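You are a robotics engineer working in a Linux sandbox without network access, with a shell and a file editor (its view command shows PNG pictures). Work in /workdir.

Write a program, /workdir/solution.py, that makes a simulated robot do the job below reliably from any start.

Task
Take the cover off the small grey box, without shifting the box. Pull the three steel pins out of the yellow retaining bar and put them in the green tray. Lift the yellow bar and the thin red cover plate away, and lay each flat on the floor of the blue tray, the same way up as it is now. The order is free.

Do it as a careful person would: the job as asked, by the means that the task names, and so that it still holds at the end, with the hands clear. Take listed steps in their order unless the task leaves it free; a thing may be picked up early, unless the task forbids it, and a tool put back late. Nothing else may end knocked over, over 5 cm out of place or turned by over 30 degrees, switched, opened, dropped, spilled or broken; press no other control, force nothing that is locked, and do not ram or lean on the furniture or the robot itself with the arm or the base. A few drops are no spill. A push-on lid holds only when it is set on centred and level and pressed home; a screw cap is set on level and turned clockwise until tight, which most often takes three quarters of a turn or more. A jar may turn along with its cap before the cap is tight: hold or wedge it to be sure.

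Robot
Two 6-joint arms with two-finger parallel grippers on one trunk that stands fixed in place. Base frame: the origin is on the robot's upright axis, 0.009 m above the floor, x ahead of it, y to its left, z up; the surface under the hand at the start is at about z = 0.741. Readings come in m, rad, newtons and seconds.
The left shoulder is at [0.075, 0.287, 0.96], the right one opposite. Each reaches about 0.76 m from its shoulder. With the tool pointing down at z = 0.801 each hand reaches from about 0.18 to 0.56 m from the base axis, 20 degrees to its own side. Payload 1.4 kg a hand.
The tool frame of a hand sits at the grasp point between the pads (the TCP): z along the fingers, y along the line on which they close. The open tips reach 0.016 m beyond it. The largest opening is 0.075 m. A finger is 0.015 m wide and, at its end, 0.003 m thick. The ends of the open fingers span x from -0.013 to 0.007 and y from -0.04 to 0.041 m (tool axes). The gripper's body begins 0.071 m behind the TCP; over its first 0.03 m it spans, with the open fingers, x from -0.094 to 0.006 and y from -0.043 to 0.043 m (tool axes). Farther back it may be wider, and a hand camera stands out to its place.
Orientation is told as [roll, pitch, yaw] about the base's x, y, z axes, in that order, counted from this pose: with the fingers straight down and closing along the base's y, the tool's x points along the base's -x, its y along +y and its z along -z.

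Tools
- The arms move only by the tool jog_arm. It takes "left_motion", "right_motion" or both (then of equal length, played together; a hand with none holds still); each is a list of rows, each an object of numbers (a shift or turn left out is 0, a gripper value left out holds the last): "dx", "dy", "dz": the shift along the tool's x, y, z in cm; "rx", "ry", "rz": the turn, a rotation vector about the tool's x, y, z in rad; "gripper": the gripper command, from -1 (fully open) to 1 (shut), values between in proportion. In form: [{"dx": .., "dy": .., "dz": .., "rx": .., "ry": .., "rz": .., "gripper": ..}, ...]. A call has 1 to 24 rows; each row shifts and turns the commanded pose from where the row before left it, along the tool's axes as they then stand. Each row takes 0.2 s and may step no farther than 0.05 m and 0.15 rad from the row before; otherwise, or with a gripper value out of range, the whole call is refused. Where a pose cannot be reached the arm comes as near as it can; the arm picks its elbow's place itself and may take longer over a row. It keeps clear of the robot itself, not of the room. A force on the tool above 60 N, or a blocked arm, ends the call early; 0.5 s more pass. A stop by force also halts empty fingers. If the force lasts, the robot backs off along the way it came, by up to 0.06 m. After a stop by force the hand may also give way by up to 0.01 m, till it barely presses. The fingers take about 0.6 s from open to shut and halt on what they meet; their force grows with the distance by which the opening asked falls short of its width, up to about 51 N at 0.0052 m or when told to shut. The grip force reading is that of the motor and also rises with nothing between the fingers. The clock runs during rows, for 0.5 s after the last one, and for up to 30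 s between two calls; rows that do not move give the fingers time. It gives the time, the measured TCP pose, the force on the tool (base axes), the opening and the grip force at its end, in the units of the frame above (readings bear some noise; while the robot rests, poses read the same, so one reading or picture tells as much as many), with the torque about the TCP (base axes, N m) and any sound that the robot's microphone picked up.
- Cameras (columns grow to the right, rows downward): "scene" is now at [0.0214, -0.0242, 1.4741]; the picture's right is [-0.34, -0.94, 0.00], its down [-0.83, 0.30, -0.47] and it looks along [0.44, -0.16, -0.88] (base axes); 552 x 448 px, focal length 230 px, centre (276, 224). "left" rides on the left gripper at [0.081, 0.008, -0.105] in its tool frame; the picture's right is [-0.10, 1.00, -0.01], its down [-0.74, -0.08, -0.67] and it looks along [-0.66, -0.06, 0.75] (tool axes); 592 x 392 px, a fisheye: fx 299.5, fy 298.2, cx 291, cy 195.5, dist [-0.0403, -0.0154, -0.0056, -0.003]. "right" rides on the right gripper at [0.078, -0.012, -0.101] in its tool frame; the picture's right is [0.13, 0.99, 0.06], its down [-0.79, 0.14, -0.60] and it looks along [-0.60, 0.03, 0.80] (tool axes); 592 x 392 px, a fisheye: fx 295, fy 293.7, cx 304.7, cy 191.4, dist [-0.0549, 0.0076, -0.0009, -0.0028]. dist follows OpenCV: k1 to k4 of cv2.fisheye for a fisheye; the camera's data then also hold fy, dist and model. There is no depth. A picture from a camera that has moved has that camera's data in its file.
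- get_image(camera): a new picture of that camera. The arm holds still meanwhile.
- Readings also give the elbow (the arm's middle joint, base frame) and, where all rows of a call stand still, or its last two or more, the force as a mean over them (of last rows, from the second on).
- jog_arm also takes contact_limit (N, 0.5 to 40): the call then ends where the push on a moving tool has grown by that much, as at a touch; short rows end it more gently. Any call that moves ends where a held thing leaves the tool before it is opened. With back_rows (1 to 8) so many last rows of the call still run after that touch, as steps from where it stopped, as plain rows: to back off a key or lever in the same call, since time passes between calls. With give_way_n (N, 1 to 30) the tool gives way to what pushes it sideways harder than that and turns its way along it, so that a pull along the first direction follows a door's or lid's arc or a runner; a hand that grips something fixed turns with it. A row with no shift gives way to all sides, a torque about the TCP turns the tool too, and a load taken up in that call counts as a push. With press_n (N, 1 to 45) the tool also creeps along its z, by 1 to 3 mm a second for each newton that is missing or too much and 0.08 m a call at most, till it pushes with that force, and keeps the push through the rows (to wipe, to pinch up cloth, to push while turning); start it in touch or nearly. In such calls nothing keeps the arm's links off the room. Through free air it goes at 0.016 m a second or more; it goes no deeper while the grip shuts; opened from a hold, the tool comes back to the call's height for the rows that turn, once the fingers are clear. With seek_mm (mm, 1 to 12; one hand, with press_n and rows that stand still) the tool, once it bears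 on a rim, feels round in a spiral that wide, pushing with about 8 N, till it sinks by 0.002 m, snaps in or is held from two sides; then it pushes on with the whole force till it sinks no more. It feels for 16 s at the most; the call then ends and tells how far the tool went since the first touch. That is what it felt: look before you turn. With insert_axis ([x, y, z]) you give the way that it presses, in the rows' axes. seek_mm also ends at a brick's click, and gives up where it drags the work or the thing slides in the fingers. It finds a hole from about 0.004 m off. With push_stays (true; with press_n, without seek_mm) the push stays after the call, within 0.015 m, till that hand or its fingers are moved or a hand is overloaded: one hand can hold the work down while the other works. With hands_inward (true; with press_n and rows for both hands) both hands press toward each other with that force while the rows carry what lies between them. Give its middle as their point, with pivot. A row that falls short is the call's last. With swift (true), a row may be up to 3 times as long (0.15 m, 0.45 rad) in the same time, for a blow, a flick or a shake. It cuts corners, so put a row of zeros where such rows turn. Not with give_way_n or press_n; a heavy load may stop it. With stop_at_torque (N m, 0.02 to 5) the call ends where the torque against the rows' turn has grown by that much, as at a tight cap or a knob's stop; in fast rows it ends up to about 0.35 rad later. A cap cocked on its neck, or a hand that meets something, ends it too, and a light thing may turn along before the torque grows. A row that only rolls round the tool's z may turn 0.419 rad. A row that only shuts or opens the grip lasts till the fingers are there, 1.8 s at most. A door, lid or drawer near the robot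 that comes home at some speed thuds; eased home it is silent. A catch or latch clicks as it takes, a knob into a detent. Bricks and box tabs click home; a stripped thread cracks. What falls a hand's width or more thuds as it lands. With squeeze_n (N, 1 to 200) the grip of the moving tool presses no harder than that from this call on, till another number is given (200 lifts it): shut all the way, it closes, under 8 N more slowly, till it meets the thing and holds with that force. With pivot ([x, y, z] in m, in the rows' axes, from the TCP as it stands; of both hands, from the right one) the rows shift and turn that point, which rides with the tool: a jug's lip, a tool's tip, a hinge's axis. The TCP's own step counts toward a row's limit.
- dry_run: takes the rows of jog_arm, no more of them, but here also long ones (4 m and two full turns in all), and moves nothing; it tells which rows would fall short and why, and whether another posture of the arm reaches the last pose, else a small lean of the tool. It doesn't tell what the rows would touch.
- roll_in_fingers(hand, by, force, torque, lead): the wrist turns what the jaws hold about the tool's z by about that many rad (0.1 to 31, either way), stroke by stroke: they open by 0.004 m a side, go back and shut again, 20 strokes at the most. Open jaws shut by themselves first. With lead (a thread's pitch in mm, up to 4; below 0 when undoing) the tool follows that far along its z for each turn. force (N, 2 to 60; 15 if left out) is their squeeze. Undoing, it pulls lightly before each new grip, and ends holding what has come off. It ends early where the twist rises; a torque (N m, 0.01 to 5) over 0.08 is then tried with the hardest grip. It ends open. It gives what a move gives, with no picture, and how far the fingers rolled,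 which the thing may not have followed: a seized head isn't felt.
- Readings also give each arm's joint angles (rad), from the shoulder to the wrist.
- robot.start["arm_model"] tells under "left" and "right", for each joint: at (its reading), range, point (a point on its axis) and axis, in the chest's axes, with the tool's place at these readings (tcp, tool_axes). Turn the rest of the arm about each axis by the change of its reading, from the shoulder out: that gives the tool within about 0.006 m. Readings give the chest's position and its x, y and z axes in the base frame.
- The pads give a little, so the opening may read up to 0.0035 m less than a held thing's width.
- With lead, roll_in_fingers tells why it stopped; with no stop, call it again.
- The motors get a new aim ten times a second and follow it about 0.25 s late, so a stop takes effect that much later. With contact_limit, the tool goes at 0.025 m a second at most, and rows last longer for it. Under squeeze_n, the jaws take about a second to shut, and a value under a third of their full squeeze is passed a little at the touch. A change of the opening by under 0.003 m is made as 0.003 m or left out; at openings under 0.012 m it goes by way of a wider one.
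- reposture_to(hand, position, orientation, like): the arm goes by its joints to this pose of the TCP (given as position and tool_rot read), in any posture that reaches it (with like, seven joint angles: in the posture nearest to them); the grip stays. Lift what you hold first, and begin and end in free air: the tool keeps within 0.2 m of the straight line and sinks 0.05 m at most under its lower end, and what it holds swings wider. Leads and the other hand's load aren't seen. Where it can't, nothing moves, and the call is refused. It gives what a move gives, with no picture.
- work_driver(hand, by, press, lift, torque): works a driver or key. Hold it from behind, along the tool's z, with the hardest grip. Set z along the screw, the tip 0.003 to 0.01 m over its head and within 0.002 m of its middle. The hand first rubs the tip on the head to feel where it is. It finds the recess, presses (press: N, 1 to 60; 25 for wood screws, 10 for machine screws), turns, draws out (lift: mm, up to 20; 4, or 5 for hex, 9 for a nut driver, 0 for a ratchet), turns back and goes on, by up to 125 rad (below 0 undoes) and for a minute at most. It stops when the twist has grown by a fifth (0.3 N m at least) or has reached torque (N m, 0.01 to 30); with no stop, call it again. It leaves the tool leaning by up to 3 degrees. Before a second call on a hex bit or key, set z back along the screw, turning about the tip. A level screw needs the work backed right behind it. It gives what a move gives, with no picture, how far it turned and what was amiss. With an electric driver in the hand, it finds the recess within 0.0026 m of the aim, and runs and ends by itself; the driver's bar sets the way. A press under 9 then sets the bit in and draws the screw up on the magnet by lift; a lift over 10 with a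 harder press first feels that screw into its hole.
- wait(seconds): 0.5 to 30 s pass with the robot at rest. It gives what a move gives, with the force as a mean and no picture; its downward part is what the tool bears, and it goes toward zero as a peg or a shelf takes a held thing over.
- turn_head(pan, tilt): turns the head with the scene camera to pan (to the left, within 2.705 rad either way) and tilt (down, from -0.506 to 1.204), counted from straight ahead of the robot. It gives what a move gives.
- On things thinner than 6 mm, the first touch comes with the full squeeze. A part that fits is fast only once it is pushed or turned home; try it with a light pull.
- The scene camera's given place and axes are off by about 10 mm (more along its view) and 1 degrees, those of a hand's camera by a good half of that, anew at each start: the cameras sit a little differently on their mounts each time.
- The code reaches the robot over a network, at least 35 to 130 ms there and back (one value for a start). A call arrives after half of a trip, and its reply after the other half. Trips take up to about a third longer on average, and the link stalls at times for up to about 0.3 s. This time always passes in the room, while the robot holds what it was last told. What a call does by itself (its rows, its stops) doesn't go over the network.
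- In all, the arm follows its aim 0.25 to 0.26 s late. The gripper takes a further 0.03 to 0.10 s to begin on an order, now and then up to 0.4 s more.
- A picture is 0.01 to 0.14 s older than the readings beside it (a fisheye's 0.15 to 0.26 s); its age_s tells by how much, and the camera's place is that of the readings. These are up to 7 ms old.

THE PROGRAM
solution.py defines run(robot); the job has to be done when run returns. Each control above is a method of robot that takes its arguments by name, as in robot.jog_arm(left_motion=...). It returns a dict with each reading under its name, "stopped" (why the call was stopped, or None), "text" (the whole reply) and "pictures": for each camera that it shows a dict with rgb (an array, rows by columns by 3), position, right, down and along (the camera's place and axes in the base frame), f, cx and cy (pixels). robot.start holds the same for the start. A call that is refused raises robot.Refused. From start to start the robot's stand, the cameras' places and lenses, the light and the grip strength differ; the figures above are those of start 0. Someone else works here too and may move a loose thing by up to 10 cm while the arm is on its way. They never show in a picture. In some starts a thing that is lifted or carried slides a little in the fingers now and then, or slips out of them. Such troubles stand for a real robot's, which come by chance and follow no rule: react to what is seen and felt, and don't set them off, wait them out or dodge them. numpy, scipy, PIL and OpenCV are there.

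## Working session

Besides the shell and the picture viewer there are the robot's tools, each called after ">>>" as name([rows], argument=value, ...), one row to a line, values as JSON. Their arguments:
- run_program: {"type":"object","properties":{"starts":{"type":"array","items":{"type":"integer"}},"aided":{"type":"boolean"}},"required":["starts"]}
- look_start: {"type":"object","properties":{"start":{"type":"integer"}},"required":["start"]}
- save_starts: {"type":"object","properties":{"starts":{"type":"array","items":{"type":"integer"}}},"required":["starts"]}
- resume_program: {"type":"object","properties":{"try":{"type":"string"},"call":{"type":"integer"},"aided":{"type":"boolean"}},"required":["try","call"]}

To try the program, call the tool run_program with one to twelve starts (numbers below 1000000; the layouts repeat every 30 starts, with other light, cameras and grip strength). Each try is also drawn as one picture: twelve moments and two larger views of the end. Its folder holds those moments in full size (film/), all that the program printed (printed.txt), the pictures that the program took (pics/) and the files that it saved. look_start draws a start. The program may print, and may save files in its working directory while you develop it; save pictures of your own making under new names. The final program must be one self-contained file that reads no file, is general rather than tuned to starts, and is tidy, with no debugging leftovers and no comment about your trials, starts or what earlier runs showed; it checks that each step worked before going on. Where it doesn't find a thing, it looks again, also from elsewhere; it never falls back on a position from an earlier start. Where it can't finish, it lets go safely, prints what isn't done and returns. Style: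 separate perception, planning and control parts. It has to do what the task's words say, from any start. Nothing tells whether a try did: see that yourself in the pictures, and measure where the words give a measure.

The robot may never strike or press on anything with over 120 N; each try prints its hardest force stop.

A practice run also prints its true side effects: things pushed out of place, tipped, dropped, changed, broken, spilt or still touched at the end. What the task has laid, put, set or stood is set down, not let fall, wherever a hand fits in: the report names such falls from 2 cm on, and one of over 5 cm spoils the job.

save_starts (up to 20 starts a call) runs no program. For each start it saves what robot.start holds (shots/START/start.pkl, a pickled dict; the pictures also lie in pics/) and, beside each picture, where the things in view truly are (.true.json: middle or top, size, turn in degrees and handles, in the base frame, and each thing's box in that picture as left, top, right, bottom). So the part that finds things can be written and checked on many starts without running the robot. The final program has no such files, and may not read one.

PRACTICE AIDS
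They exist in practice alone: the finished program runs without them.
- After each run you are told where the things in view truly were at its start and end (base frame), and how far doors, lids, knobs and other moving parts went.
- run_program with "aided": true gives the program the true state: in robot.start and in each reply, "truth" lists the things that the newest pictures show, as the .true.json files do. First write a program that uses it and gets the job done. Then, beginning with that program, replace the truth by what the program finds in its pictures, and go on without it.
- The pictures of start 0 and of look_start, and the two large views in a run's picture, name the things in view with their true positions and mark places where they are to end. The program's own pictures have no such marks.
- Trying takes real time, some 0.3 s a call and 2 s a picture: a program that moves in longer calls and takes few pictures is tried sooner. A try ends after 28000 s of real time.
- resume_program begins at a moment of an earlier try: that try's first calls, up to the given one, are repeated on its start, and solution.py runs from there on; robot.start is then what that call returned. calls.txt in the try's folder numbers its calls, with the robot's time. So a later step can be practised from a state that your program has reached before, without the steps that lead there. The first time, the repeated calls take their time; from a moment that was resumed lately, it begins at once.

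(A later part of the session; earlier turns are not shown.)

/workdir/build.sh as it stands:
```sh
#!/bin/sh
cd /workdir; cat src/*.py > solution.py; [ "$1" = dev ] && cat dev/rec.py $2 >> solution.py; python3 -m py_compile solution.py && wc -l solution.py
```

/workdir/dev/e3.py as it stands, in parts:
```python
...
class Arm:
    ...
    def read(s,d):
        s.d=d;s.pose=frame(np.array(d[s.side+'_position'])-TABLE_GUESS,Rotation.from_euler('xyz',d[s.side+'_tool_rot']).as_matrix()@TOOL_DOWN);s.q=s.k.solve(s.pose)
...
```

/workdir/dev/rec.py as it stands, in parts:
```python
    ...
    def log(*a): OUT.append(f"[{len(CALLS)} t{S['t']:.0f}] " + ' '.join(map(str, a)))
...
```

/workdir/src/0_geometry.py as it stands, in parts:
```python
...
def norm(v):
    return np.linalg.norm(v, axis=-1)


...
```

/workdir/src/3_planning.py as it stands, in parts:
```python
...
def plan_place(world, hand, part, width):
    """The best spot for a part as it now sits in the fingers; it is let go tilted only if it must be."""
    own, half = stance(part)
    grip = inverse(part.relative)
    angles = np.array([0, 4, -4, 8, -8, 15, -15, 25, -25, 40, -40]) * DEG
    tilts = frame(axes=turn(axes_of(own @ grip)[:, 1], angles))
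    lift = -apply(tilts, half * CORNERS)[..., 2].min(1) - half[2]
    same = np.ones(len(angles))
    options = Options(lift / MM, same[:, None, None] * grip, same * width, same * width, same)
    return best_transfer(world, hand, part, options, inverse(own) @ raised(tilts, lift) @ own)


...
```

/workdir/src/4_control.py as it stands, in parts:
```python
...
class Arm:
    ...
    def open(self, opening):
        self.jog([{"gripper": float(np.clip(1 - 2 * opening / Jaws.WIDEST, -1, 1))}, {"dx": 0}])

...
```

>>> run_program(starts=[0,1], aided=true)

```text
start 0: the program ran to its end; ended at 233 s after 137 calls; force stops 0; side effects: none; picture: runs/008_start0/film.png
truly, at the start (base frame, m): dowel pin middle [0.485, 0.026, 0.827], turned -129.0 degrees; pass tray top [0.348, 0.063, 0.745], turned -39.0 degrees; dowel pin middle [0.45, -0.018, 0.827], turned -129.0 degrees; dowel pin middle [0.415, -0.061, 0.827], turned -129.0 degrees; dowel pin holder middle [0.45, -0.018, 0.813], turned -129.0 degrees; workpiece tray top [0.575, -0.117, 0.745], turned -129.0 degrees; blank plate middle [0.45, -0.018, 0.803], turned -129.0 degrees; controller module middle [0.45, -0.018, 0.771], turned -39.0 degrees; pass tray middle [0.348, 0.063, 0.753], turned -39.0 degrees; workpiece tray middle [0.575, -0.117, 0.748], turned -129.0 degrees; cap screw middle [0.586, 0.215, 0.748], turned -123.0 degrees
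truly, at the end (base frame, m): dowel pin middle [0.375, 0.115, 0.749], turned -110.0 degrees; pass tray top [0.348, 0.063, 0.745], turned -39.0 degrees; dowel pin middle [0.336, 0.018, 0.749], turned 172.0 degrees; dowel pin middle [0.338, 0.044, 0.749], turned -120.0 degrees; dowel pin holder middle [0.572, -0.121, 0.753], turned -174.0 degrees; workpiece tray top [0.575, -0.117, 0.745], turned -129.0 degrees; blank plate middle [0.57, -0.069, 0.747], turned -128.0 degrees; controller module middle [0.45, -0.018, 0.771], turned -39.0 degrees; pass tray middle [0.348, 0.063, 0.753], turned -39.0 degrees; cap screw middle [0.586, 0.215, 0.748], turned -123.0 degrees
[np.True_, np.True_, np.True_, np.True_, np.True_]

start 1: the program ran to its end; ended at 207 s after 131 calls; force stops 0; side effects: none; picture: runs/008_start1/film.png
truly, at the start (base frame, m): dowel pin middle [0.515, 0.025, 0.827], turned -93.0 degrees; pass tray top [0.383, -0.024, 0.745], turned -3.0 degrees; dowel pin middle [0.513, -0.031, 0.827], turned -93.0 degrees; dowel pin middle [0.51, -0.087, 0.827], turned -93.0 degrees; dowel pin holder middle [0.513, -0.031, 0.813], turned -93.0 degrees; workpiece tray top [0.672, -0.039, 0.745], turned -93.0 degrees; blank plate middle [0.513, -0.031, 0.803], turned -93.0 degrees; controller module middle [0.513, -0.031, 0.771], turned -3.0 degrees; pass tray middle [0.383, -0.024, 0.754], turned -3.0 degrees; cap screw middle [0.468, 0.123, 0.748], turned -124.0 degrees
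truly, at the end (base frame, m): dowel pin middle [0.393, 0.016, 0.763], turned -93.0 degrees; pass tray top [0.383, -0.024, 0.745], turned -3.0 degrees; dowel pin middle [0.367, -0.062, 0.763], turned -62.0 degrees; dowel pin middle [0.383, -0.031, 0.763], turned -92.0 degrees; dowel pin holder middle [0.672, -0.046, 0.753], turned -138.0 degrees; workpiece tray top [0.672, -0.039, 0.745], turned -93.0 degrees; blank plate middle [0.644, -0.009, 0.747], turned -123.0 degrees; controller module middle [0.512, -0.031, 0.771], turned -3.0 degrees; cap screw middle [0.468, 0.123, 0.748], turned -124.0 degrees; pass tray middle [0.383, -0.024, 0.754], turned -3.0 degrees
[np.True_, np.True_, np.True_, np.True_, np.True_]
```

```bash
cd /workdir; cat runs/008_start0/log.txt | cut -c1-230; grep -v ' look ' runs/008_start1/log.txt
```

```text
[4 t9] look 2 ['run', 'work', 'survey']  | gre:1.00/34 blu:1.00/35 gre:1.00/16 red:1.00/8 yel:0.84/25 pin1:0.60/10 pin2:0.75/8 pin3:0.50/10
[6 t16] look 3 ['survey', 'inspect', 'look']  | gre:1.00/106 blu:0.99/114 gre:0.86/99 red:1.00/50 yel:0.99/118 pin1:0.83/42 pin2:0.78/32 pin3:0.74/39
[8 t19] look 4 ['survey', 'inspect', 'look']  | gre:- blu:0.99/170 gre:0.69/68 red:1.00/40 yel:1.00/92 pin1:0.87/30 pin2:0.94/47 pin3:0.93/58
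[10 t22] look 5 ['survey', 'inspect', 'look']  | gre:1.00/88 blu:0.99/101 gre:0.91/76 red:1.00/35 yel:1.00/122 pin1:0.85/55 pin2:0.93/44 pin3:0.81/52
[10 t22] plan_pick pin 1 right cost 0.73 w 10/30 lean 0/0 head 126/126 grip [-0.6 -2.2 16. ] spot [-24.    0.    9.5] yaw 0 tilt 0 q3 1.46/1.38 cpu 0.2
[14 t31] look 6 ['work', 'pick', 'look']  | gre:1.00/59 blu:1.00/45 gre:0.88/78 red:1.00/36 yel:1.00/116 pin1:0.76/55 pin2:0.93/45 pin3:0.92/52
[17 t35] look 7 ['work', 'pick', 'look']  | gre:1.00/39 blu:1.00/57 gre:0.86/90 red:1.00/40 yel:0.99/113 pin1:0.95/66 pin2:1.00/50 pin3:0.93/60
[19 t39] shut [(0.009, 21.2)]
[20 t39] look 8 ['work', 'pick', 'look']  | gre:0.97/30 blu:1.00/54 gre:0.80/90 red:1.00/41 yel:1.00/107 pin1:1.00/4 pin2:0.96/50 pin3:0.93/60
[22 t42] look 9 ['work', 'pick', 'look']  | gre:1.00/42 blu:1.00/54 gre:0.90/81 red:1.00/37 yel:1.00/118 pin1:0.94/16 pin2:0.96/45 pin3:0.89/55
[22 t42] plan_place pin 1 right cost 0.21 w 10/10 lean 1/40 head 126/156 grip [-0.2 -1.9 14.6] spot [-16.   -8.    9.2] yaw 26 tilt 40 q3 1.43/1.52 cpu 0.1
[24 t46] look 10 ['work', 'place', 'look']  | gre:1.00/178 blu:- gre:0.90/90 red:1.00/15 yel:1.00/37 pin1:0.94/16 pin2:- pin3:-
[27 t50] look 11 ['work', 'place', 'look']  | gre:1.00/185 blu:- gre:0.84/88 red:1.00/4 yel:1.00/28 pin1:0.94/16 pin2:- pin3:-
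[29 t52] look 12 ['work', 'place', 'look']  | gre:1.00/187 blu:- gre:0.97/88 red:- yel:0.96/24 pin1:0.94/16 pin2:- pin3:-
[33 t57] look 13 ['work', 'place', 'look'] MISSING pin 1 | gre:1.00/159 blu:0.50/2 gre:0.91/91 red:1.00/28 yel:1.00/53 pin1:- pin2:- pin3:-
[33 t57] plan_pick pin 2 right cost 1.20 w 10/30 lean 20/20 head 36/36 grip [-2.5  0.7 17.5] spot [32.   0.   9.5] yaw 0 tilt 0 q3 0.96/1.38 cpu 0.2
[37 t68] look 14 ['work', 'pick', 'look']  | gre:1.00/83 blu:1.00/110 gre:0.90/59 red:1.00/61 yel:1.00/79 pin1:- pin2:0.93/60 pin3:0.84/74
[39 t71] look 15 ['work', 'pick', 'look']  | gre:1.00/84 blu:1.00/114 gre:0.76/66 red:0.99/75 yel:1.00/85 pin1:0.00/16 pin2:0.98/64 pin3:0.90/89
[42 t77] shut [(0.0087, 33.1)]
[43 t77] look 16 ['work', 'pick', 'look']  | gre:1.00/86 blu:1.00/114 gre:0.87/69 red:1.00/79 yel:0.97/77 pin1:0.00/17 pin2:1.00/5 pin3:0.96/92
[45 t79] look 17 ['work', 'pick', 'look'] MISSING pin 3 | gre:1.00/85 blu:1.00/112 gre:0.98/62 red:1.00/62 yel:0.95/84 pin1:0.00/9 pin2:0.97/39 pin3:-
[45 t79] plan_place pin 2 right cost 0.90 w 10/10 lean 20/20 head 36/156 grip [-3.4  0.7 16.2] spot [32.   0.   9.2] yaw 124 tilt 40 q3 0.94/1.20 cpu 0.1
[48 t87] look 18 ['work', 'place', 'look']  | gre:1.00/189 blu:- gre:0.99/77 red:1.00/23 yel:1.00/16 pin1:0.43/86 pin2:0.85/40 pin3:-
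[51 t90] look 19 ['work', 'place', 'look'] MISSING pin 1 | gre:1.00/193 blu:- gre:1.00/75 red:1.00/20 yel:1.00/1 pin1:- pin2:0.97/40 pin3:-
[53 t92] look 20 ['work', 'place', 'look']  | gre:1.00/191 blu:- gre:0.95/75 red:1.00/18 yel:- pin1:0.40/92 pin2:0.95/39 pin3:-
[57 t98] look 21 ['work', 'place', 'look'] MISSING pin 2 | gre:1.00/161 blu:- gre:1.00/79 red:1.00/27 yel:0.88/32 pin1:0.69/35 pin2:- pin3:-
[57 t98] plan_pick pin 3 right cost 1.50 w 10/30 lean 0/0 head 141/141 grip [-0.  -2.3 16. ] spot [-48.    8.    9.5] yaw 0 tilt 0 q3 1.13/1.60 cpu 0.2
[60 t106] look 22 ['work', 'pick', 'look'] MISSING pin 1 | gre:1.00/59 blu:1.00/29 gre:0.95/95 red:1.00/39 yel:1.00/141 pin1:- pin2:- pin3:0.93/55
[63 t110] look 23 ['work', 'pick', 'look'] MISSING pin 1 | gre:1.00/50 blu:1.00/30 gre:0.90/106 red:1.00/43 yel:1.00/139 pin1:- pin2:- pin3:0.94/63
[66 t116] shut [(0.009, 31.3)]
[67 t116] look 24 ['work', 'pick', 'look'] MISSING pin 1 | gre:0.99/71 blu:1.00/30 gre:0.87/107 red:1.00/44 yel:1.00/148 pin1:- pin2:- pin3:1.00/4
[69 t118] look 25 ['work', 'pick', 'look']  | gre:1.00/77 blu:1.00/29 gre:0.93/99 red:1.00/41 yel:1.00/145 pin1:0.06/17 pin2:0.00/5 pin3:0.95/22
[69 t118] plan_place pin 3 right cost 0.34 w 10/10 lean 0/40 head 141/81 grip [-0.2 -1.2 17. ] spot [-40.  -16.    8.5] yaw -60 tilt 40 q3 1.11/2.18 cpu 0.1
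[71 t123] look 26 ['work', 'place', 'look'] MISSING red plate pin 1 pin 2 | gre:1.00/122 blu:1.00/2 gre:0.62/137 red:- yel:0.97/144 pin1:- pin2:- pin3:0.90/21
[73 t126] look 27 ['work', 'place', 'look'] MISSING red plate pin 2 pin 1 | gre:1.00/120 blu:- gre:0.57/132 red:- yel:0.96/113 pin1:- pin2:- pin3:0.95/21
[75 t128] look 28 ['work', 'place', 'look'] MISSING pin 2 | gre:1.00/115 blu:- gre:0.54/120 red:0.43/42 yel:0.99/84 pin1:0.41/22 pin2:- pin3:1.00/4
[79 t134] look 29 ['work', 'place', 'look'] MISSING pin 2 pin 1 pin 3 | gre:1.00/145 blu:- gre:0.68/95 red:0.82/45 yel:0.98/150 pin1:- pin2:- pin3:-
[79 t134] plan_pick yellow bar right cost 3.13 w 25/45 lean 15/15 head 51/6 grip [-1.9  0.  12.3] spot [-6.  0.  5.] yaw -45 tilt 0 q3 1.30/0.79 cpu 3.6
[82 t144] look 30 ['work', 'pick', 'look'] MISSING pin 1 pin 3 pin 2 | gre:1.00/140 blu:0.99/123 gre:0.86/138 red:1.00/80 yel:0.99/164 pin1:- pin2:- pin3:-
[86 t150] look 31 ['work', 'pick', 'look'] MISSING pin 1 pin 2 pin 3 | gre:1.00/133 blu:0.98/125 gre:0.91/139 red:1.00/86 yel:1.00/168 pin1:- pin2:- pin3:-
[91 t159] shut [(0.0244, 24.3)]
[92 t159] look 32 ['work', 'pick', 'look'] MISSING pin 1 pin 2 | gre:1.00/136 blu:0.99/125 gre:0.81/122 red:1.00/40 yel:0.89/103 pin1:- pin2:- pin3:0.41/71
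[94 t161] look 33 ['work', 'pick', 'look'] MISSING pin 1 pin 2 pin 3 | gre:1.00/141 blu:0.99/125 gre:0.82/119 red:1.00/45 yel:0.94/104 pin1:- pin2:- pin3:-
[94 t161] plan_place yellow bar right cost 2.87 w 25/25 lean 15/15 head 51/6 grip [-1.7  0.2 13.2] spot [-6.  0.  5.] yaw -45 tilt 0 q3 1.27/0.79 cpu 3.3
[96 t170] look 34 ['work', 'place', 'look']  | gre:- blu:0.98/143 gre:0.46/52 red:- yel:1.00/102 pin1:- pin2:- pin3:-
[101 t176] look 35 ['work', 'place', 'look']  | gre:- blu:0.99/149 gre:0.42/40 red:- yel:1.00/102 pin1:- pin2:- pin3:-
[103 t178] look 36 ['work', 'place', 'look']  | gre:- blu:1.00/148 gre:0.42/31 red:- yel:1.00/102 pin1:- pin2:- pin3:-
[107 t184] look 37 ['work', 'place', 'look']  | gre:- blu:1.00/165 gre:0.52/56 red:- yel:1.00/162 pin1:- pin2:- pin3:-
[107 t184] plan_pick red plate right cost 3.23 w 40/60 lean 20/20 head 51/51 grip [-1.1  0.  15.5] spot [36. 36. -1.] yaw 0 tilt 0 q3 1.43/0.77 cpu 0.1
[110 t190] look 38 ['work', 'pick', 'look'] MISSING pin 1 pin 2 | gre:1.00/131 blu:0.99/119 gre:0.70/206 red:1.00/124 yel:1.00/136 pin1:- pin2:- pin3:0.42/72
[113 t194] look 39 ['work', 'pick', 'look'] MISSING pin 1 pin 2 | gre:1.00/130 blu:0.99/120 gre:0.76/176 red:1.00/134 yel:1.00/140 pin1:- pin2:- pin3:0.47/75
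[118 t203] shut [(0.0391, 12.7)]
[119 t203] look 40 ['work', 'pick', 'look'] MISSING pin 1 pin 2 | gre:1.00/130 blu:0.98/119 gre:0.62/167 red:0.99/85 yel:1.00/142 pin1:- pin2:- pin3:0.47/75
[121 t205] look 41 ['work', 'pick', 'look'] MISSING pin 1 pin 2 | gre:1.00/129 blu:0.98/120 gre:0.80/115 red:0.99/86 yel:1.00/138 pin1:- pin2:- pin3:0.48/75
[121 t205] plan_place red plate right cost 2.60 w 40/40 lean 20/21 head 51/51 grip [-0.2  0.  17. ] spot [36. 36. -1.] yaw 0 tilt 0 q3 1.42/0.80 cpu 0.1
[123 t210] look 42 ['work', 'place', 'look']  | gre:0.67/6 blu:0.99/121 gre:0.53/131 red:0.99/86 yel:1.00/148 pin1:- pin2:- pin3:-
[125 t212] look 43 ['work', 'place', 'look']  | gre:- blu:1.00/128 gre:0.67/135 red:0.99/86 yel:1.00/158 pin1:- pin2:- pin3:-
[127 t214] look 44 ['work', 'place', 'look']  | gre:- blu:1.00/130 gre:0.66/125 red:0.99/78 yel:1.00/163 pin1:- pin2:- pin3:-
[131 t219] look 45 ['work', 'place', 'look']  | gre:0.94/18 blu:1.00/150 gre:0.55/127 red:1.00/114 yel:1.00/136 pin1:- pin2:- pin3:-
[133 t222] look 46 ['work', 'inspect', 'look']  | gre:1.00/27 blu:1.00/161 gre:0.85/154 red:1.00/72 yel:0.99/136 pin1:- pin2:- pin3:-
[135 t227] look 47 ['work', 'inspect', 'look'] MISSING pin 2 pin 1 | gre:1.00/157 blu:1.00/81 gre:0.87/134 red:1.00/52 yel:0.99/84 pin1:- pin2:- pin3:0.41/63
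[137 t233] look 48 ['run', 'run', 'work']  | gre:1.00/34 blu:1.00/38 gre:0.97/30 red:0.88/16 yel:1.00/26 pin1:0.42/12 pin2:0.25/12 pin3:0.50/12
[137 t233] PRINT [np.True_, np.True_, np.True_, np.True_, np.True_]
[137 t233] cpu 23.468391788
[10 t22] plan_pick pin 1 right cost 0.79 w 10/30 lean 0/0 head 132/132 grip [-1.6 -1.6 16. ] spot [0.  0.  9.5] yaw 0 tilt 0 q3 0.99/1.55 cpu 0.2
[20 t40] shut [(0.0088, 31.2)]
[23 t42] plan_place pin 1 right cost 0.39 w 10/10 lean 0/0 head 132/132 grip [-1.5 -1.8 15.1] spot [-8.   0.   9.5] yaw 0 tilt 0 q3 0.95/1.60 cpu 0.1
[33 t56] plan_pick pin 2 right cost 1.46 w 10/30 lean 25/25 head 42/42 grip [-2.   2.  17.6] spot [40.  -8.   9.5] yaw 0 tilt 0 q3 0.93/1.76 cpu 0.2
[40 t72] shut [(0.0088, 25.4)]
[43 t74] plan_place pin 2 right cost 0.55 w 10/10 lean 25/25 head 42/42 grip [-2.4  2.2 17.9] spot [40.  -8.   9.5] yaw 0 tilt 0 q3 0.89/1.77 cpu 0.1
[53 t88] plan_pick pin 3 right cost 1.31 w 10/30 lean 15/15 head 27/27 grip [-1.2  2.  17.3] spot [-40.  -16.    9.5] yaw 0 tilt 0 q3 0.81/1.79 cpu 0.2
[65 t110] shut [(0.0085, 35.1)]
[68 t112] plan_place pin 3 right cost 0.67 w 10/10 lean 15/15 head 27/57 grip [-0.7  1.4 18.7] spot [-40.   16.    9.5] yaw 30 tilt 0 q3 0.73/1.91 cpu 0.1
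[78 t126] plan_pick yellow bar right cost 6.26 w 25/45 lean 45/45 head 87/42 grip [-4.9  0.  11.6] spot [-6.  0.  5.] yaw -45 tilt 0 q3 1.37/0.72 cpu 2.0
[86 t143] shut [(0.0245, 23.0)]
[89 t144] plan_place yellow bar right cost 4.21 w 25/25 lean 45/45 head 87/42 grip [-5.3  0.2 12.8] spot [-6.  0.  5.] yaw -45 tilt 0 q3 1.36/0.75 cpu 1.7
[100 t161] plan_pick red plate right cost 5.97 w 40/60 lean 45/45 head 87/57 grip [-5.7  0.  14.6] spot [30. 30. -1.] yaw -30 tilt 0 q3 1.38/0.72 cpu 0.1
[111 t178] shut [(0.0391, 13.9)]
[114 t180] plan_place red plate right cost 4.06 w 40/40 lean 45/45 head 87/57 grip [-5.4 -0.2 15.5] spot [30. 30. -1.] yaw -30 tilt 0 q3 1.36/0.70 cpu 0.1
[131 t207] PRINT [np.True_, np.True_, np.True_, np.True_, np.True_]
[131 t207] cpu 15.368256253
```

View /workdir/runs/008_start0/film.png

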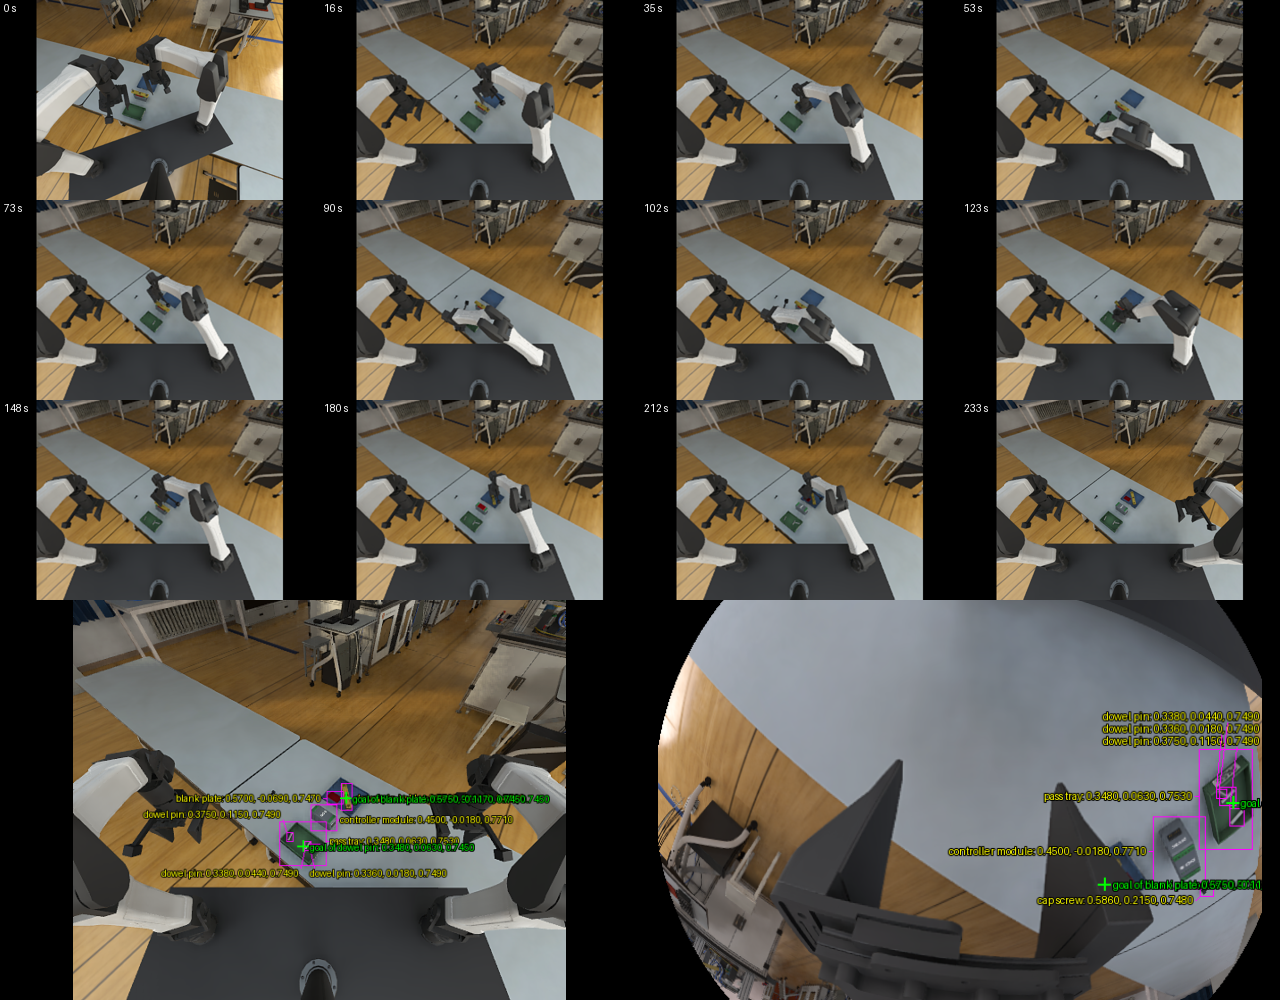

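```bash
cd /workdir && sed -i 's/options = Options(lift \/ MM, same/options = Options(np.abs(angles) * half.max() \/ MM, same/' src/3_planning.py && ./build.sh dev && cat > dev/ana.py <<'E'
import sys,pickle,glob,numpy as np,os
np.set_printoptions(precision=1,suppress=True,linewidth=200)
for d in sorted(sum([glob.glob(f'/workdir/runs/{a}*') for a in sys.argv[1:]],[])):
    if not os.path.exists(d+'/log.pkl'): print(d,'no log');continue
    st,C,L=pickle.load(open(d+'/log.pkl','rb'));last={};ev=[];first={}
    for i,tr in enumerate([st.get('truth',[])]+[c[2].get('truth',[]) for c in C]):
        for t in tr:
            if 'centre' in t and t['name'] in('pass tray','workpiece tray','controller module','cap screw'):
                p=np.array(t['centre']);n=t['name'];first.setdefault(n,p)
                if n in last and np.linalg.norm(p-last[n][0])>.0018: ev.append(f"   call {i}: {n} moved {(p-last[n][0])*1e3} yaw {t['yaw']-last[n][1]}")
                last[n]=p,t['yaw']
    lines=open(d+'/log.txt').read().split('\n')
    print(os.path.basename(d),lines[-2],'looks',len(L))
    for e in ev: print(e)
    for l in lines:
        if any(k in l for k in('STOPPED','SOUND','PRINT','REFUSED','NONE','Error','File')) and 'np.True_, np.True_, np.True_, np.True_, np.True_' not in l and 'Done' not in l: print('  ',l[:220])
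E
```

```text
1251 solution.py
```

>>> run_program(starts=[2,3,4,5,6,7,8,9,10,11,12,13], aided=true)

```text
start 2: the program ran to its end; ended at 214 s after 139 calls; force stops 0; side effects: none; picture: runs/009_start2/film.png
truly, at the start (base frame, m): dowel pin middle [0.559, 0.078, 0.837], turned -131.0 degrees; pass tray top [0.424, 0.12, 0.755], turned -41.0 degrees; dowel pin middle [0.486, -0.007, 0.837], turned -131.0 degrees; dowel pin holder middle [0.523, 0.035, 0.823], turned -131.0 degrees; workpiece tray top [0.644, -0.069, 0.755], turned -131.0 degrees; blank plate middle [0.523, 0.035, 0.813], turned -131.0 degrees; controller module middle [0.523, 0.035, 0.781], turned -41.0 degrees; pass tray middle [0.424, 0.12, 0.763], turned -41.0 degrees; workpiece tray middle [0.644, -0.069, 0.758], turned -131.0 degrees
truly, at the end (base frame, m): dowel pin middle [0.698, -0.073, 0.777], turned -153.0 degrees; pass tray top [0.424, 0.12, 0.755], turned -41.0 degrees; dowel pin middle [0.442, 0.14, 0.773], turned -131.0 degrees; dowel pin middle [0.408, 0.102, 0.773], turned -128.0 degrees; dowel pin holder middle [0.645, -0.074, 0.763], turned -176.0 degrees; workpiece tray top [0.644, -0.069, 0.755], turned -131.0 degrees; blank plate middle [0.641, -0.02, 0.757], turned -131.0 degrees; controller module middle [0.524, 0.034, 0.781], turned -41.0 degrees; pass tray middle [0.424, 0.12, 0.763], turned -41.0 degrees; cap screw middle [0.648, 0.291, 0.758], turned -88.0 degrees
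stopped in row 2 (right hand): the held thing left the tool; the commanded pose is now the measured one
[np.True_, False, np.True_, np.True_, np.True_]

start 3: the program ran to its end; ended at 211 s after 129 calls; force stops 0; side effects: none; picture: runs/009_start3/film.png
truly, at the start (base frame, m): dowel pin middle [0.532, -0.037, 0.83], turned -139.0 degrees; pass tray top [0.405, 0.025, 0.748], turned -49.0 degrees; dowel pin holder middle [0.49, -0.074, 0.816], turned -139.0 degrees; workpiece tray top [0.594, -0.195, 0.748], turned -139.0 degrees; blank plate middle [0.49, -0.074, 0.806], turned -139.0 degrees; controller module middle [0.49, -0.074, 0.774], turned -49.0 degrees; pass tray middle [0.405, 0.025, 0.757], turned -49.0 degrees; workpiece tray middle [0.594, -0.195, 0.751], turned -139.0 degrees; cap screw middle [0.593, 0.157, 0.752], turned -111.0 degrees
truly, at the end (base frame, m): dowel pin middle [0.429, 0.047, 0.766], turned -139.0 degrees; pass tray top [0.405, 0.025, 0.748], turned -49.0 degrees; dowel pin middle [0.364, 0.011, 0.766], turned -169.0 degrees; dowel pin middle [0.394, 0.015, 0.766], turned -139.0 degrees; dowel pin holder middle [0.597, -0.196, 0.756], turned -179.0 degrees; workpiece tray top [0.594, -0.195, 0.748], turned -139.0 degrees; blank plate middle [0.591, -0.246, 0.75], turned -154.0 degrees; controller module middle [0.488, -0.071, 0.774], turned -49.0 degrees; workpiece tray middle [0.594, -0.195, 0.751], turned -139.0 degrees; pass tray middle [0.405, 0.025, 0.757], turned -49.0 degrees; cap screw middle [0.593, 0.157, 0.752], turned -111.0 degrees
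[np.True_, np.True_, np.True_, np.True_, np.True_]

start 4: the program ran to its end; ended at 222 s after 133 calls; force stops 0; side effects: none; picture: runs/009_start4/film.png
truly, at the start (base frame, m): dowel pin middle [0.527, 0.034, 0.83], turned -129.0 degrees; pass tray top [0.39, 0.073, 0.748], turned -39.0 degrees; dowel pin middle [0.491, -0.009, 0.83], turned -129.0 degrees; dowel pin middle [0.456, -0.053, 0.83], turned -129.0 degrees; dowel pin holder middle [0.491, -0.009, 0.816], turned -129.0 degrees; workpiece tray top [0.616, -0.11, 0.748], turned -129.0 degrees; blank plate middle [0.491, -0.009, 0.806], turned -129.0 degrees; controller module middle [0.491, -0.009, 0.774], turned -39.0 degrees; pass tray middle [0.39, 0.073, 0.757], turned -39.0 degrees; workpiece tray middle [0.616, -0.11, 0.751], turned -129.0 degrees
truly, at the end (base frame, m): dowel pin middle [0.409, 0.097, 0.766], turned -129.0 degrees; pass tray top [0.391, 0.073, 0.748], turned -39.0 degrees; dowel pin middle [0.409, 0.059, 0.766], turned -163.0 degrees; dowel pin middle [0.376, 0.054, 0.766], turned -129.0 degrees; dowel pin holder middle [0.526, -0.042, 0.757], turned -143.0 degrees; workpiece tray top [0.617, -0.111, 0.748], turned -130.0 degrees; blank plate middle [0.602, -0.112, 0.75], turned -144.0 degrees; controller module middle [0.491, -0.009, 0.774], turned -40.0 degrees; pass tray middle [0.391, 0.073, 0.757], turned -39.0 degrees; cap screw middle [0.609, 0.254, 0.751], turned -95.0 degrees
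stopped in row 10 (right hand): the held thing left the tool; the commanded pose is now the measured one
stopped in row 20 (right hand): the held thing left the tool; the commanded pose is now the measured one
[np.True_, np.True_, np.True_, False, False]

start 5: the program ran to its end; ended at 225 s after 143 calls; force stops 0; side effects: none; picture: runs/009_start5/film.png
truly, at the start (base frame, m): dowel pin middle [0.522, 0.058, 0.831], turned -132.0 degrees; pass tray top [0.388, 0.102, 0.749], turned -42.0 degrees; dowel pin middle [0.485, 0.016, 0.831], turned -132.0 degrees; dowel pin middle [0.448, -0.026, 0.831], turned -132.0 degrees; dowel pin holder middle [0.485, 0.016, 0.817], turned -132.0 degrees; workpiece tray top [0.604, -0.09, 0.749], turned -132.0 degrees; blank plate middle [0.485, 0.016, 0.807], turned -132.0 degrees; controller module middle [0.485, 0.016, 0.775], turned -42.0 degrees; pass tray middle [0.388, 0.102, 0.757], turned -42.0 degrees; cap screw middle [0.562, 0.263, 0.752], turned -163.0 degrees; workpiece tray middle [0.604, -0.09, 0.752], turned -132.0 degrees
truly, at the end (base frame, m): dowel pin middle [0.403, 0.12, 0.767], turned -132.0 degrees; pass tray top [0.388, 0.102, 0.749], turned -42.0 degrees; dowel pin middle [0.406, 0.088, 0.767], turned -162.0 degrees; dowel pin middle [0.372, 0.084, 0.767], turned -132.0 degrees; dowel pin holder middle [0.601, -0.095, 0.757], turned -177.0 degrees; workpiece tray top [0.604, -0.09, 0.749], turned -132.0 degrees; blank plate middle [0.6, -0.04, 0.751], turned -132.0 degrees; controller module middle [0.485, 0.016, 0.775], turned -42.0 degrees; pass tray middle [0.388, 0.102, 0.757], turned -42.0 degrees; cap screw middle [0.562, 0.263, 0.752], turned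 -163.0 degrees
[np.True_, np.True_, np.True_, np.True_, np.True_]

start 6: the program ran to its end; ended at 238 s after 140 calls; force stops 0; side effects: none; picture: runs/009_start6/film.png
truly, at the start (base frame, m): dowel pin middle [0.517, -0.009, 0.833], turned -139.0 degrees; pass tray top [0.389, 0.051, 0.751], turned -49.0 degrees; dowel pin middle [0.433, -0.083, 0.833], turned -139.0 degrees; dowel pin holder middle [0.475, -0.046, 0.819], turned -139.0 degrees; workpiece tray top [0.581, -0.167, 0.751], turned -139.0 degrees; blank plate middle [0.475, -0.046, 0.809], turned -139.0 degrees; controller module middle [0.475, -0.046, 0.777], turned -49.0 degrees; pass tray middle [0.389, 0.051, 0.759], turned -49.0 degrees; cap screw middle [0.595, 0.121, 0.754], turned -114.0 degrees; workpiece tray middle [0.581, -0.167, 0.754], turned -139.0 degrees
truly, at the end (base frame, m): dowel pin middle [0.413, 0.073, 0.769], turned -139.0 degrees; pass tray top [0.389, 0.051, 0.751], turned -49.0 degrees; dowel pin middle [0.34, 0.037, 0.769], turned -109.0 degrees; dowel pin middle [0.372, 0.037, 0.769], turned -139.0 degrees; dowel pin holder middle [0.577, -0.17, 0.759], turned -93.0 degrees; workpiece tray top [0.581, -0.167, 0.751], turned -139.0 degrees; blank plate middle [0.58, -0.13, 0.769], turned -107.0 degrees; controller module middle [0.477, -0.045, 0.777], turned -49.0 degrees; pass tray middle [0.389, 0.051, 0.759], turned -49.0 degrees; workpiece tray middle [0.581, -0.167, 0.754], turned -139.0 degrees
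stopped in row 18 (right hand): the held thing left the tool; the commanded pose is now the measured one
[np.True_, np.True_, np.True_, np.True_, False]

start 7: the program ran to its end; ended at 226 s after 142 calls; force stops 0; side effects: none; picture: runs/009_start7/film.png
truly, at the start (base frame, m): dowel pin middle [0.541, 0.029, 0.834], turned -134.0 degrees; pass tray top [0.409, 0.08, 0.752], turned -44.0 degrees; dowel pin middle [0.463, -0.051, 0.834], turned -134.0 degrees; dowel pin holder middle [0.502, -0.011, 0.82], turned -134.0 degrees; workpiece tray top [0.617, -0.123, 0.752], turned -134.0 degrees; blank plate middle [0.502, -0.011, 0.81], turned -134.0 degrees; controller module middle [0.502, -0.011, 0.778], turned -44.0 degrees; pass tray middle [0.409, 0.08, 0.76], turned -44.0 degrees; workpiece tray middle [0.617, -0.123, 0.755], turned -134.0 degrees; cap screw middle [0.629, 0.177, 0.755], turned 172.0 degrees
truly, at the end (base frame, m): dowel pin middle [0.427, 0.094, 0.77], turned -135.0 degrees; pass tray top [0.409, 0.08, 0.752], turned -44.0 degrees; dowel pin middle [0.358, 0.063, 0.77], turned -165.0 degrees; dowel pin middle [0.394, 0.061, 0.77], turned -134.0 degrees; dowel pin holder middle [0.617, -0.122, 0.76], turned -174.0 degrees; workpiece tray top [0.617, -0.123, 0.752], turned -134.0 degrees; blank plate middle [0.617, -0.174, 0.754], turned -149.0 degrees; controller module middle [0.502, -0.011, 0.778], turned -44.0 degrees; pass tray middle [0.409, 0.08, 0.76], turned -44.0 degrees
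[np.True_, np.True_, np.True_, np.True_, np.True_]

start 8: the program ran to its end; ended at 221 s after 135 calls; force stops 0; side effects: none; picture: runs/009_start8/film.png
truly, at the start (base frame, m): dowel pin middle [0.518, -0.041, 0.831], turned -140.0 degrees; pass tray top [0.392, 0.024, 0.749], turned -50.0 degrees; dowel pin middle [0.474, -0.076, 0.831], turned -140.0 degrees; dowel pin middle [0.431, -0.112, 0.831], turned -140.0 degrees; dowel pin holder middle [0.474, -0.076, 0.817], turned -140.0 degrees; workpiece tray top [0.576, -0.2, 0.749], turned -140.0 degrees; blank plate middle [0.474, -0.076, 0.807], turned -140.0 degrees; controller module middle [0.474, -0.076, 0.775], turned -50.0 degrees; pass tray middle [0.392, 0.024, 0.757], turned -50.0 degrees; workpiece tray middle [0.576, -0.2, 0.752], turned -140.0 degrees
truly, at the end (base frame, m): dowel pin middle [0.42, 0.043, 0.767], turned -141.0 degrees; pass tray top [0.392, 0.024, 0.749], turned -50.0 degrees; dowel pin middle [0.389, 0.042, 0.767], turned -171.0 degrees; dowel pin middle [0.375, 0.009, 0.767], turned -139.0 degrees; dowel pin holder middle [0.578, -0.198, 0.757], turned 180.0 degrees; workpiece tray top [0.576, -0.2, 0.749], turned -140.0 degrees; blank plate middle [0.575, -0.249, 0.751], turned -140.0 degrees; controller module middle [0.474, -0.076, 0.775], turned -50.0 degrees; workpiece tray middle [0.576, -0.2, 0.752], turned -140.0 degrees; pass tray middle [0.392, 0.024, 0.757], turned -50.0 degrees
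[np.True_, np.True_, np.True_, np.True_, np.True_]

start 9: the program ran to its end; ended at 202 s after 125 calls; force stops 0; side effects: none; picture: runs/009_start9/film.png
truly, at the start (base frame, m): dowel pin middle [0.533, -0.013, 0.842], turned -140.0 degrees; pass tray top [0.406, 0.051, 0.76], turned -50.0 degrees; dowel pin middle [0.447, -0.085, 0.842], turned -140.0 degrees; dowel pin holder middle [0.49, -0.049, 0.828], turned -140.0 degrees; workpiece tray top [0.593, -0.171, 0.76], turned -140.0 degrees; blank plate middle [0.49, -0.049, 0.818], turned -140.0 degrees; controller module middle [0.49, -0.049, 0.786], turned -50.0 degrees; pass tray middle [0.406, 0.051, 0.768], turned -50.0 degrees; cap screw middle [0.549, 0.147, 0.763], turned -89.0 degrees; workpiece tray middle [0.593, -0.171, 0.763], turned -140.0 degrees
truly, at the end (base frame, m): dowel pin middle [0.433, 0.072, 0.778], turned -140.0 degrees; pass tray top [0.406, 0.051, 0.76], turned -50.0 degrees; dowel pin middle [0.355, 0.04, 0.778], turned -140.0 degrees; dowel pin middle [0.39, 0.037, 0.778], turned -140.0 degrees; dowel pin holder middle [0.594, -0.171, 0.768], turned -180.0 degrees; workpiece tray top [0.593, -0.171, 0.76], turned -140.0 degrees; blank plate middle [0.591, -0.222, 0.762], turned -155.0 degrees; controller module middle [0.49, -0.049, 0.786], turned -50.0 degrees; pass tray middle [0.406, 0.051, 0.768], turned -50.0 degrees; cap screw middle [0.549, 0.147, 0.763], turned -89.0 degrees; workpiece tray middle [0.593, -0.171, 0.763], turned -140.0 degrees
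[np.True_, np.True_, np.True_, np.True_, np.True_]

start 10: the program ran to its end; ended at 218 s after 139 calls; force stops 0; side effects: none; picture: runs/009_start10/film.png
truly, at the start (base frame, m): dowel pin middle [0.563, 0.058, 0.845], turned -133.0 degrees; pass tray top [0.43, 0.107, 0.763], turned -43.0 degrees; dowel pin holder middle [0.525, 0.018, 0.831], turned -133.0 degrees; workpiece tray top [0.641, -0.092, 0.763], turned -133.0 degrees; blank plate middle [0.525, 0.018, 0.821], turned -133.0 degrees; controller module middle [0.525, 0.018, 0.789], turned -43.0 degrees; pass tray middle [0.43, 0.107, 0.771], turned -43.0 degrees; cap screw middle [0.563, 0.199, 0.766], turned -154.0 degrees; workpiece tray middle [0.641, -0.092, 0.766], turned -133.0 degrees
truly, at the end (base frame, m): dowel pin middle [0.455, 0.131, 0.781], turned -134.0 degrees; pass tray top [0.43, 0.107, 0.763], turned -43.0 degrees; dowel pin middle [0.382, 0.09, 0.781], turned -134.0 degrees; dowel pin middle [0.417, 0.091, 0.781], turned -133.0 degrees; dowel pin holder middle [0.639, -0.096, 0.771], turned -178.0 degrees; workpiece tray top [0.641, -0.092, 0.763], turned -133.0 degrees; blank plate middle [0.64, -0.044, 0.765], turned -133.0 degrees; controller module middle [0.525, 0.018, 0.789], turned -43.0 degrees; pass tray middle [0.43, 0.107, 0.771], turned -43.0 degrees; cap screw middle [0.563, 0.199, 0.766], turned -154.0 degrees
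[np.True_, np.True_, np.True_, np.True_, np.True_]

start 11: the program ran to its end; ended at 230 s after 144 calls; force stops 0; side effects: none; picture: runs/009_start11/film.png
truly, at the start (base frame, m): dowel pin middle [0.505, 0.05, 0.832], turned -130.0 degrees; pass tray top [0.369, 0.091, 0.75], turned -40.0 degrees; dowel pin middle [0.469, 0.007, 0.832], turned -130.0 degrees; dowel pin middle [0.433, -0.036, 0.832], turned -130.0 degrees; dowel pin holder middle [0.469, 0.007, 0.818], turned -130.0 degrees; workpiece tray top [0.592, -0.096, 0.75], turned -130.0 degrees; blank plate middle [0.469, 0.007, 0.808], turned -130.0 degrees; controller module middle [0.469, 0.007, 0.776], turned -40.0 degrees; pass tray middle [0.369, 0.091, 0.758], turned -40.0 degrees; workpiece tray middle [0.592, -0.096, 0.753], turned -130.0 degrees; cap screw middle [0.575, 0.185, 0.753], turned -154.0 degrees
truly, at the end (base frame, m): dowel pin middle [0.39, 0.115, 0.768], turned -130.0 degrees; pass tray top [0.369, 0.091, 0.75], turned -40.0 degrees; dowel pin middle [0.326, 0.066, 0.768], turned -131.0 degrees; dowel pin middle [0.357, 0.072, 0.768], turned -130.0 degrees; dowel pin holder middle [0.592, -0.095, 0.758], turned -170.0 degrees; workpiece tray top [0.592, -0.096, 0.75], turned -130.0 degrees; blank plate middle [0.594, -0.145, 0.752], turned -145.0 degrees; controller module middle [0.469, 0.007, 0.776], turned -40.0 degrees; pass tray middle [0.369, 0.091, 0.758], turned -40.0 degrees; cap screw middle [0.575, 0.185, 0.753], turned -154.0 degrees
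[np.True_, np.True_, np.True_, np.True_, np.True_]

start 12: the program ran to its end; ended at 216 s after 133 calls; force stops 0; side effects: none; picture: runs/009_start12/film.png
truly, at the start (base frame, m): dowel pin middle [0.553, 0.032, 0.837], turned -137.0 degrees; pass tray top [0.423, 0.089, 0.755], turned -47.0 degrees; dowel pin middle [0.512, -0.006, 0.837], turned -137.0 degrees; dowel pin middle [0.471, -0.044, 0.837], turned -137.0 degrees; dowel pin holder middle [0.512, -0.006, 0.823], turned -137.0 degrees; workpiece tray top [0.621, -0.123, 0.755], turned -137.0 degrees; blank plate middle [0.512, -0.006, 0.813], turned -137.0 degrees; controller module middle [0.512, -0.006, 0.781], turned -47.0 degrees; pass tray middle [0.423, 0.089, 0.763], turned -47.0 degrees; workpiece tray middle [0.621, -0.123, 0.758], turned -137.0 degrees
truly, at the end (base frame, m): dowel pin middle [0.453, 0.106, 0.773], turned -140.0 degrees; pass tray top [0.423, 0.089, 0.755], turned -47.0 degrees; dowel pin middle [0.376, 0.068, 0.773], turned -143.0 degrees; dowel pin middle [0.407, 0.074, 0.773], turned -137.0 degrees; dowel pin holder middle [0.616, -0.128, 0.763], turned 178.0 degrees; workpiece tray top [0.621, -0.123, 0.755], turned -137.0 degrees; blank plate middle [0.625, -0.071, 0.757], turned -137.0 degrees; controller module middle [0.512, -0.006, 0.781], turned -47.0 degrees; pass tray middle [0.423, 0.089, 0.763], turned -47.0 degrees
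[np.True_, np.True_, np.True_, np.True_, np.True_]

start 13: the program ran to its end; ended at 214 s after 132 calls; force stops 0; side effects: none; picture: runs/009_start13/film.png
truly, at the start (base frame, m): dowel pin middle [0.525, 0.04, 0.831], turned -130.0 degrees; pass tray top [0.389, 0.081, 0.749], turned -40.0 degrees; dowel pin middle [0.489, -0.003, 0.831], turned -130.0 degrees; dowel pin middle [0.453, -0.046, 0.831], turned -130.0 degrees; dowel pin holder middle [0.489, -0.003, 0.817], turned -130.0 degrees; workpiece tray top [0.612, -0.105, 0.749], turned -130.0 degrees; blank plate middle [0.489, -0.003, 0.807], turned -130.0 degrees; controller module middle [0.489, -0.003, 0.775], turned -40.0 degrees; pass tray middle [0.389, 0.081, 0.757], turned -40.0 degrees; cap screw middle [0.52, 0.241, 0.752], turned -153.0 degrees; workpiece tray middle [0.612, -0.105, 0.752], turned -130.0 degrees
truly, at the end (base frame, m): dowel pin middle [0.406, 0.101, 0.767], turned -130.0 degrees; pass tray top [0.389, 0.081, 0.749], turned -40.0 degrees; dowel pin middle [0.407, 0.066, 0.767], turned -160.0 degrees; dowel pin middle [0.372, 0.062, 0.767], turned -127.0 degrees; dowel pin holder middle [0.607, -0.103, 0.757], turned -169.0 degrees; workpiece tray top [0.612, -0.105, 0.749], turned -130.0 degrees; blank plate middle [0.619, -0.15, 0.751], turned -144.0 degrees; controller module middle [0.489, -0.003, 0.775], turned -40.0 degrees; cap screw middle [0.52, 0.241, 0.752], turned -153.0 degrees; pass tray middle [0.389, 0.081, 0.757], turned -40.0 degrees
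[np.True_, np.True_, np.True_, np.True_, np.True_]
```

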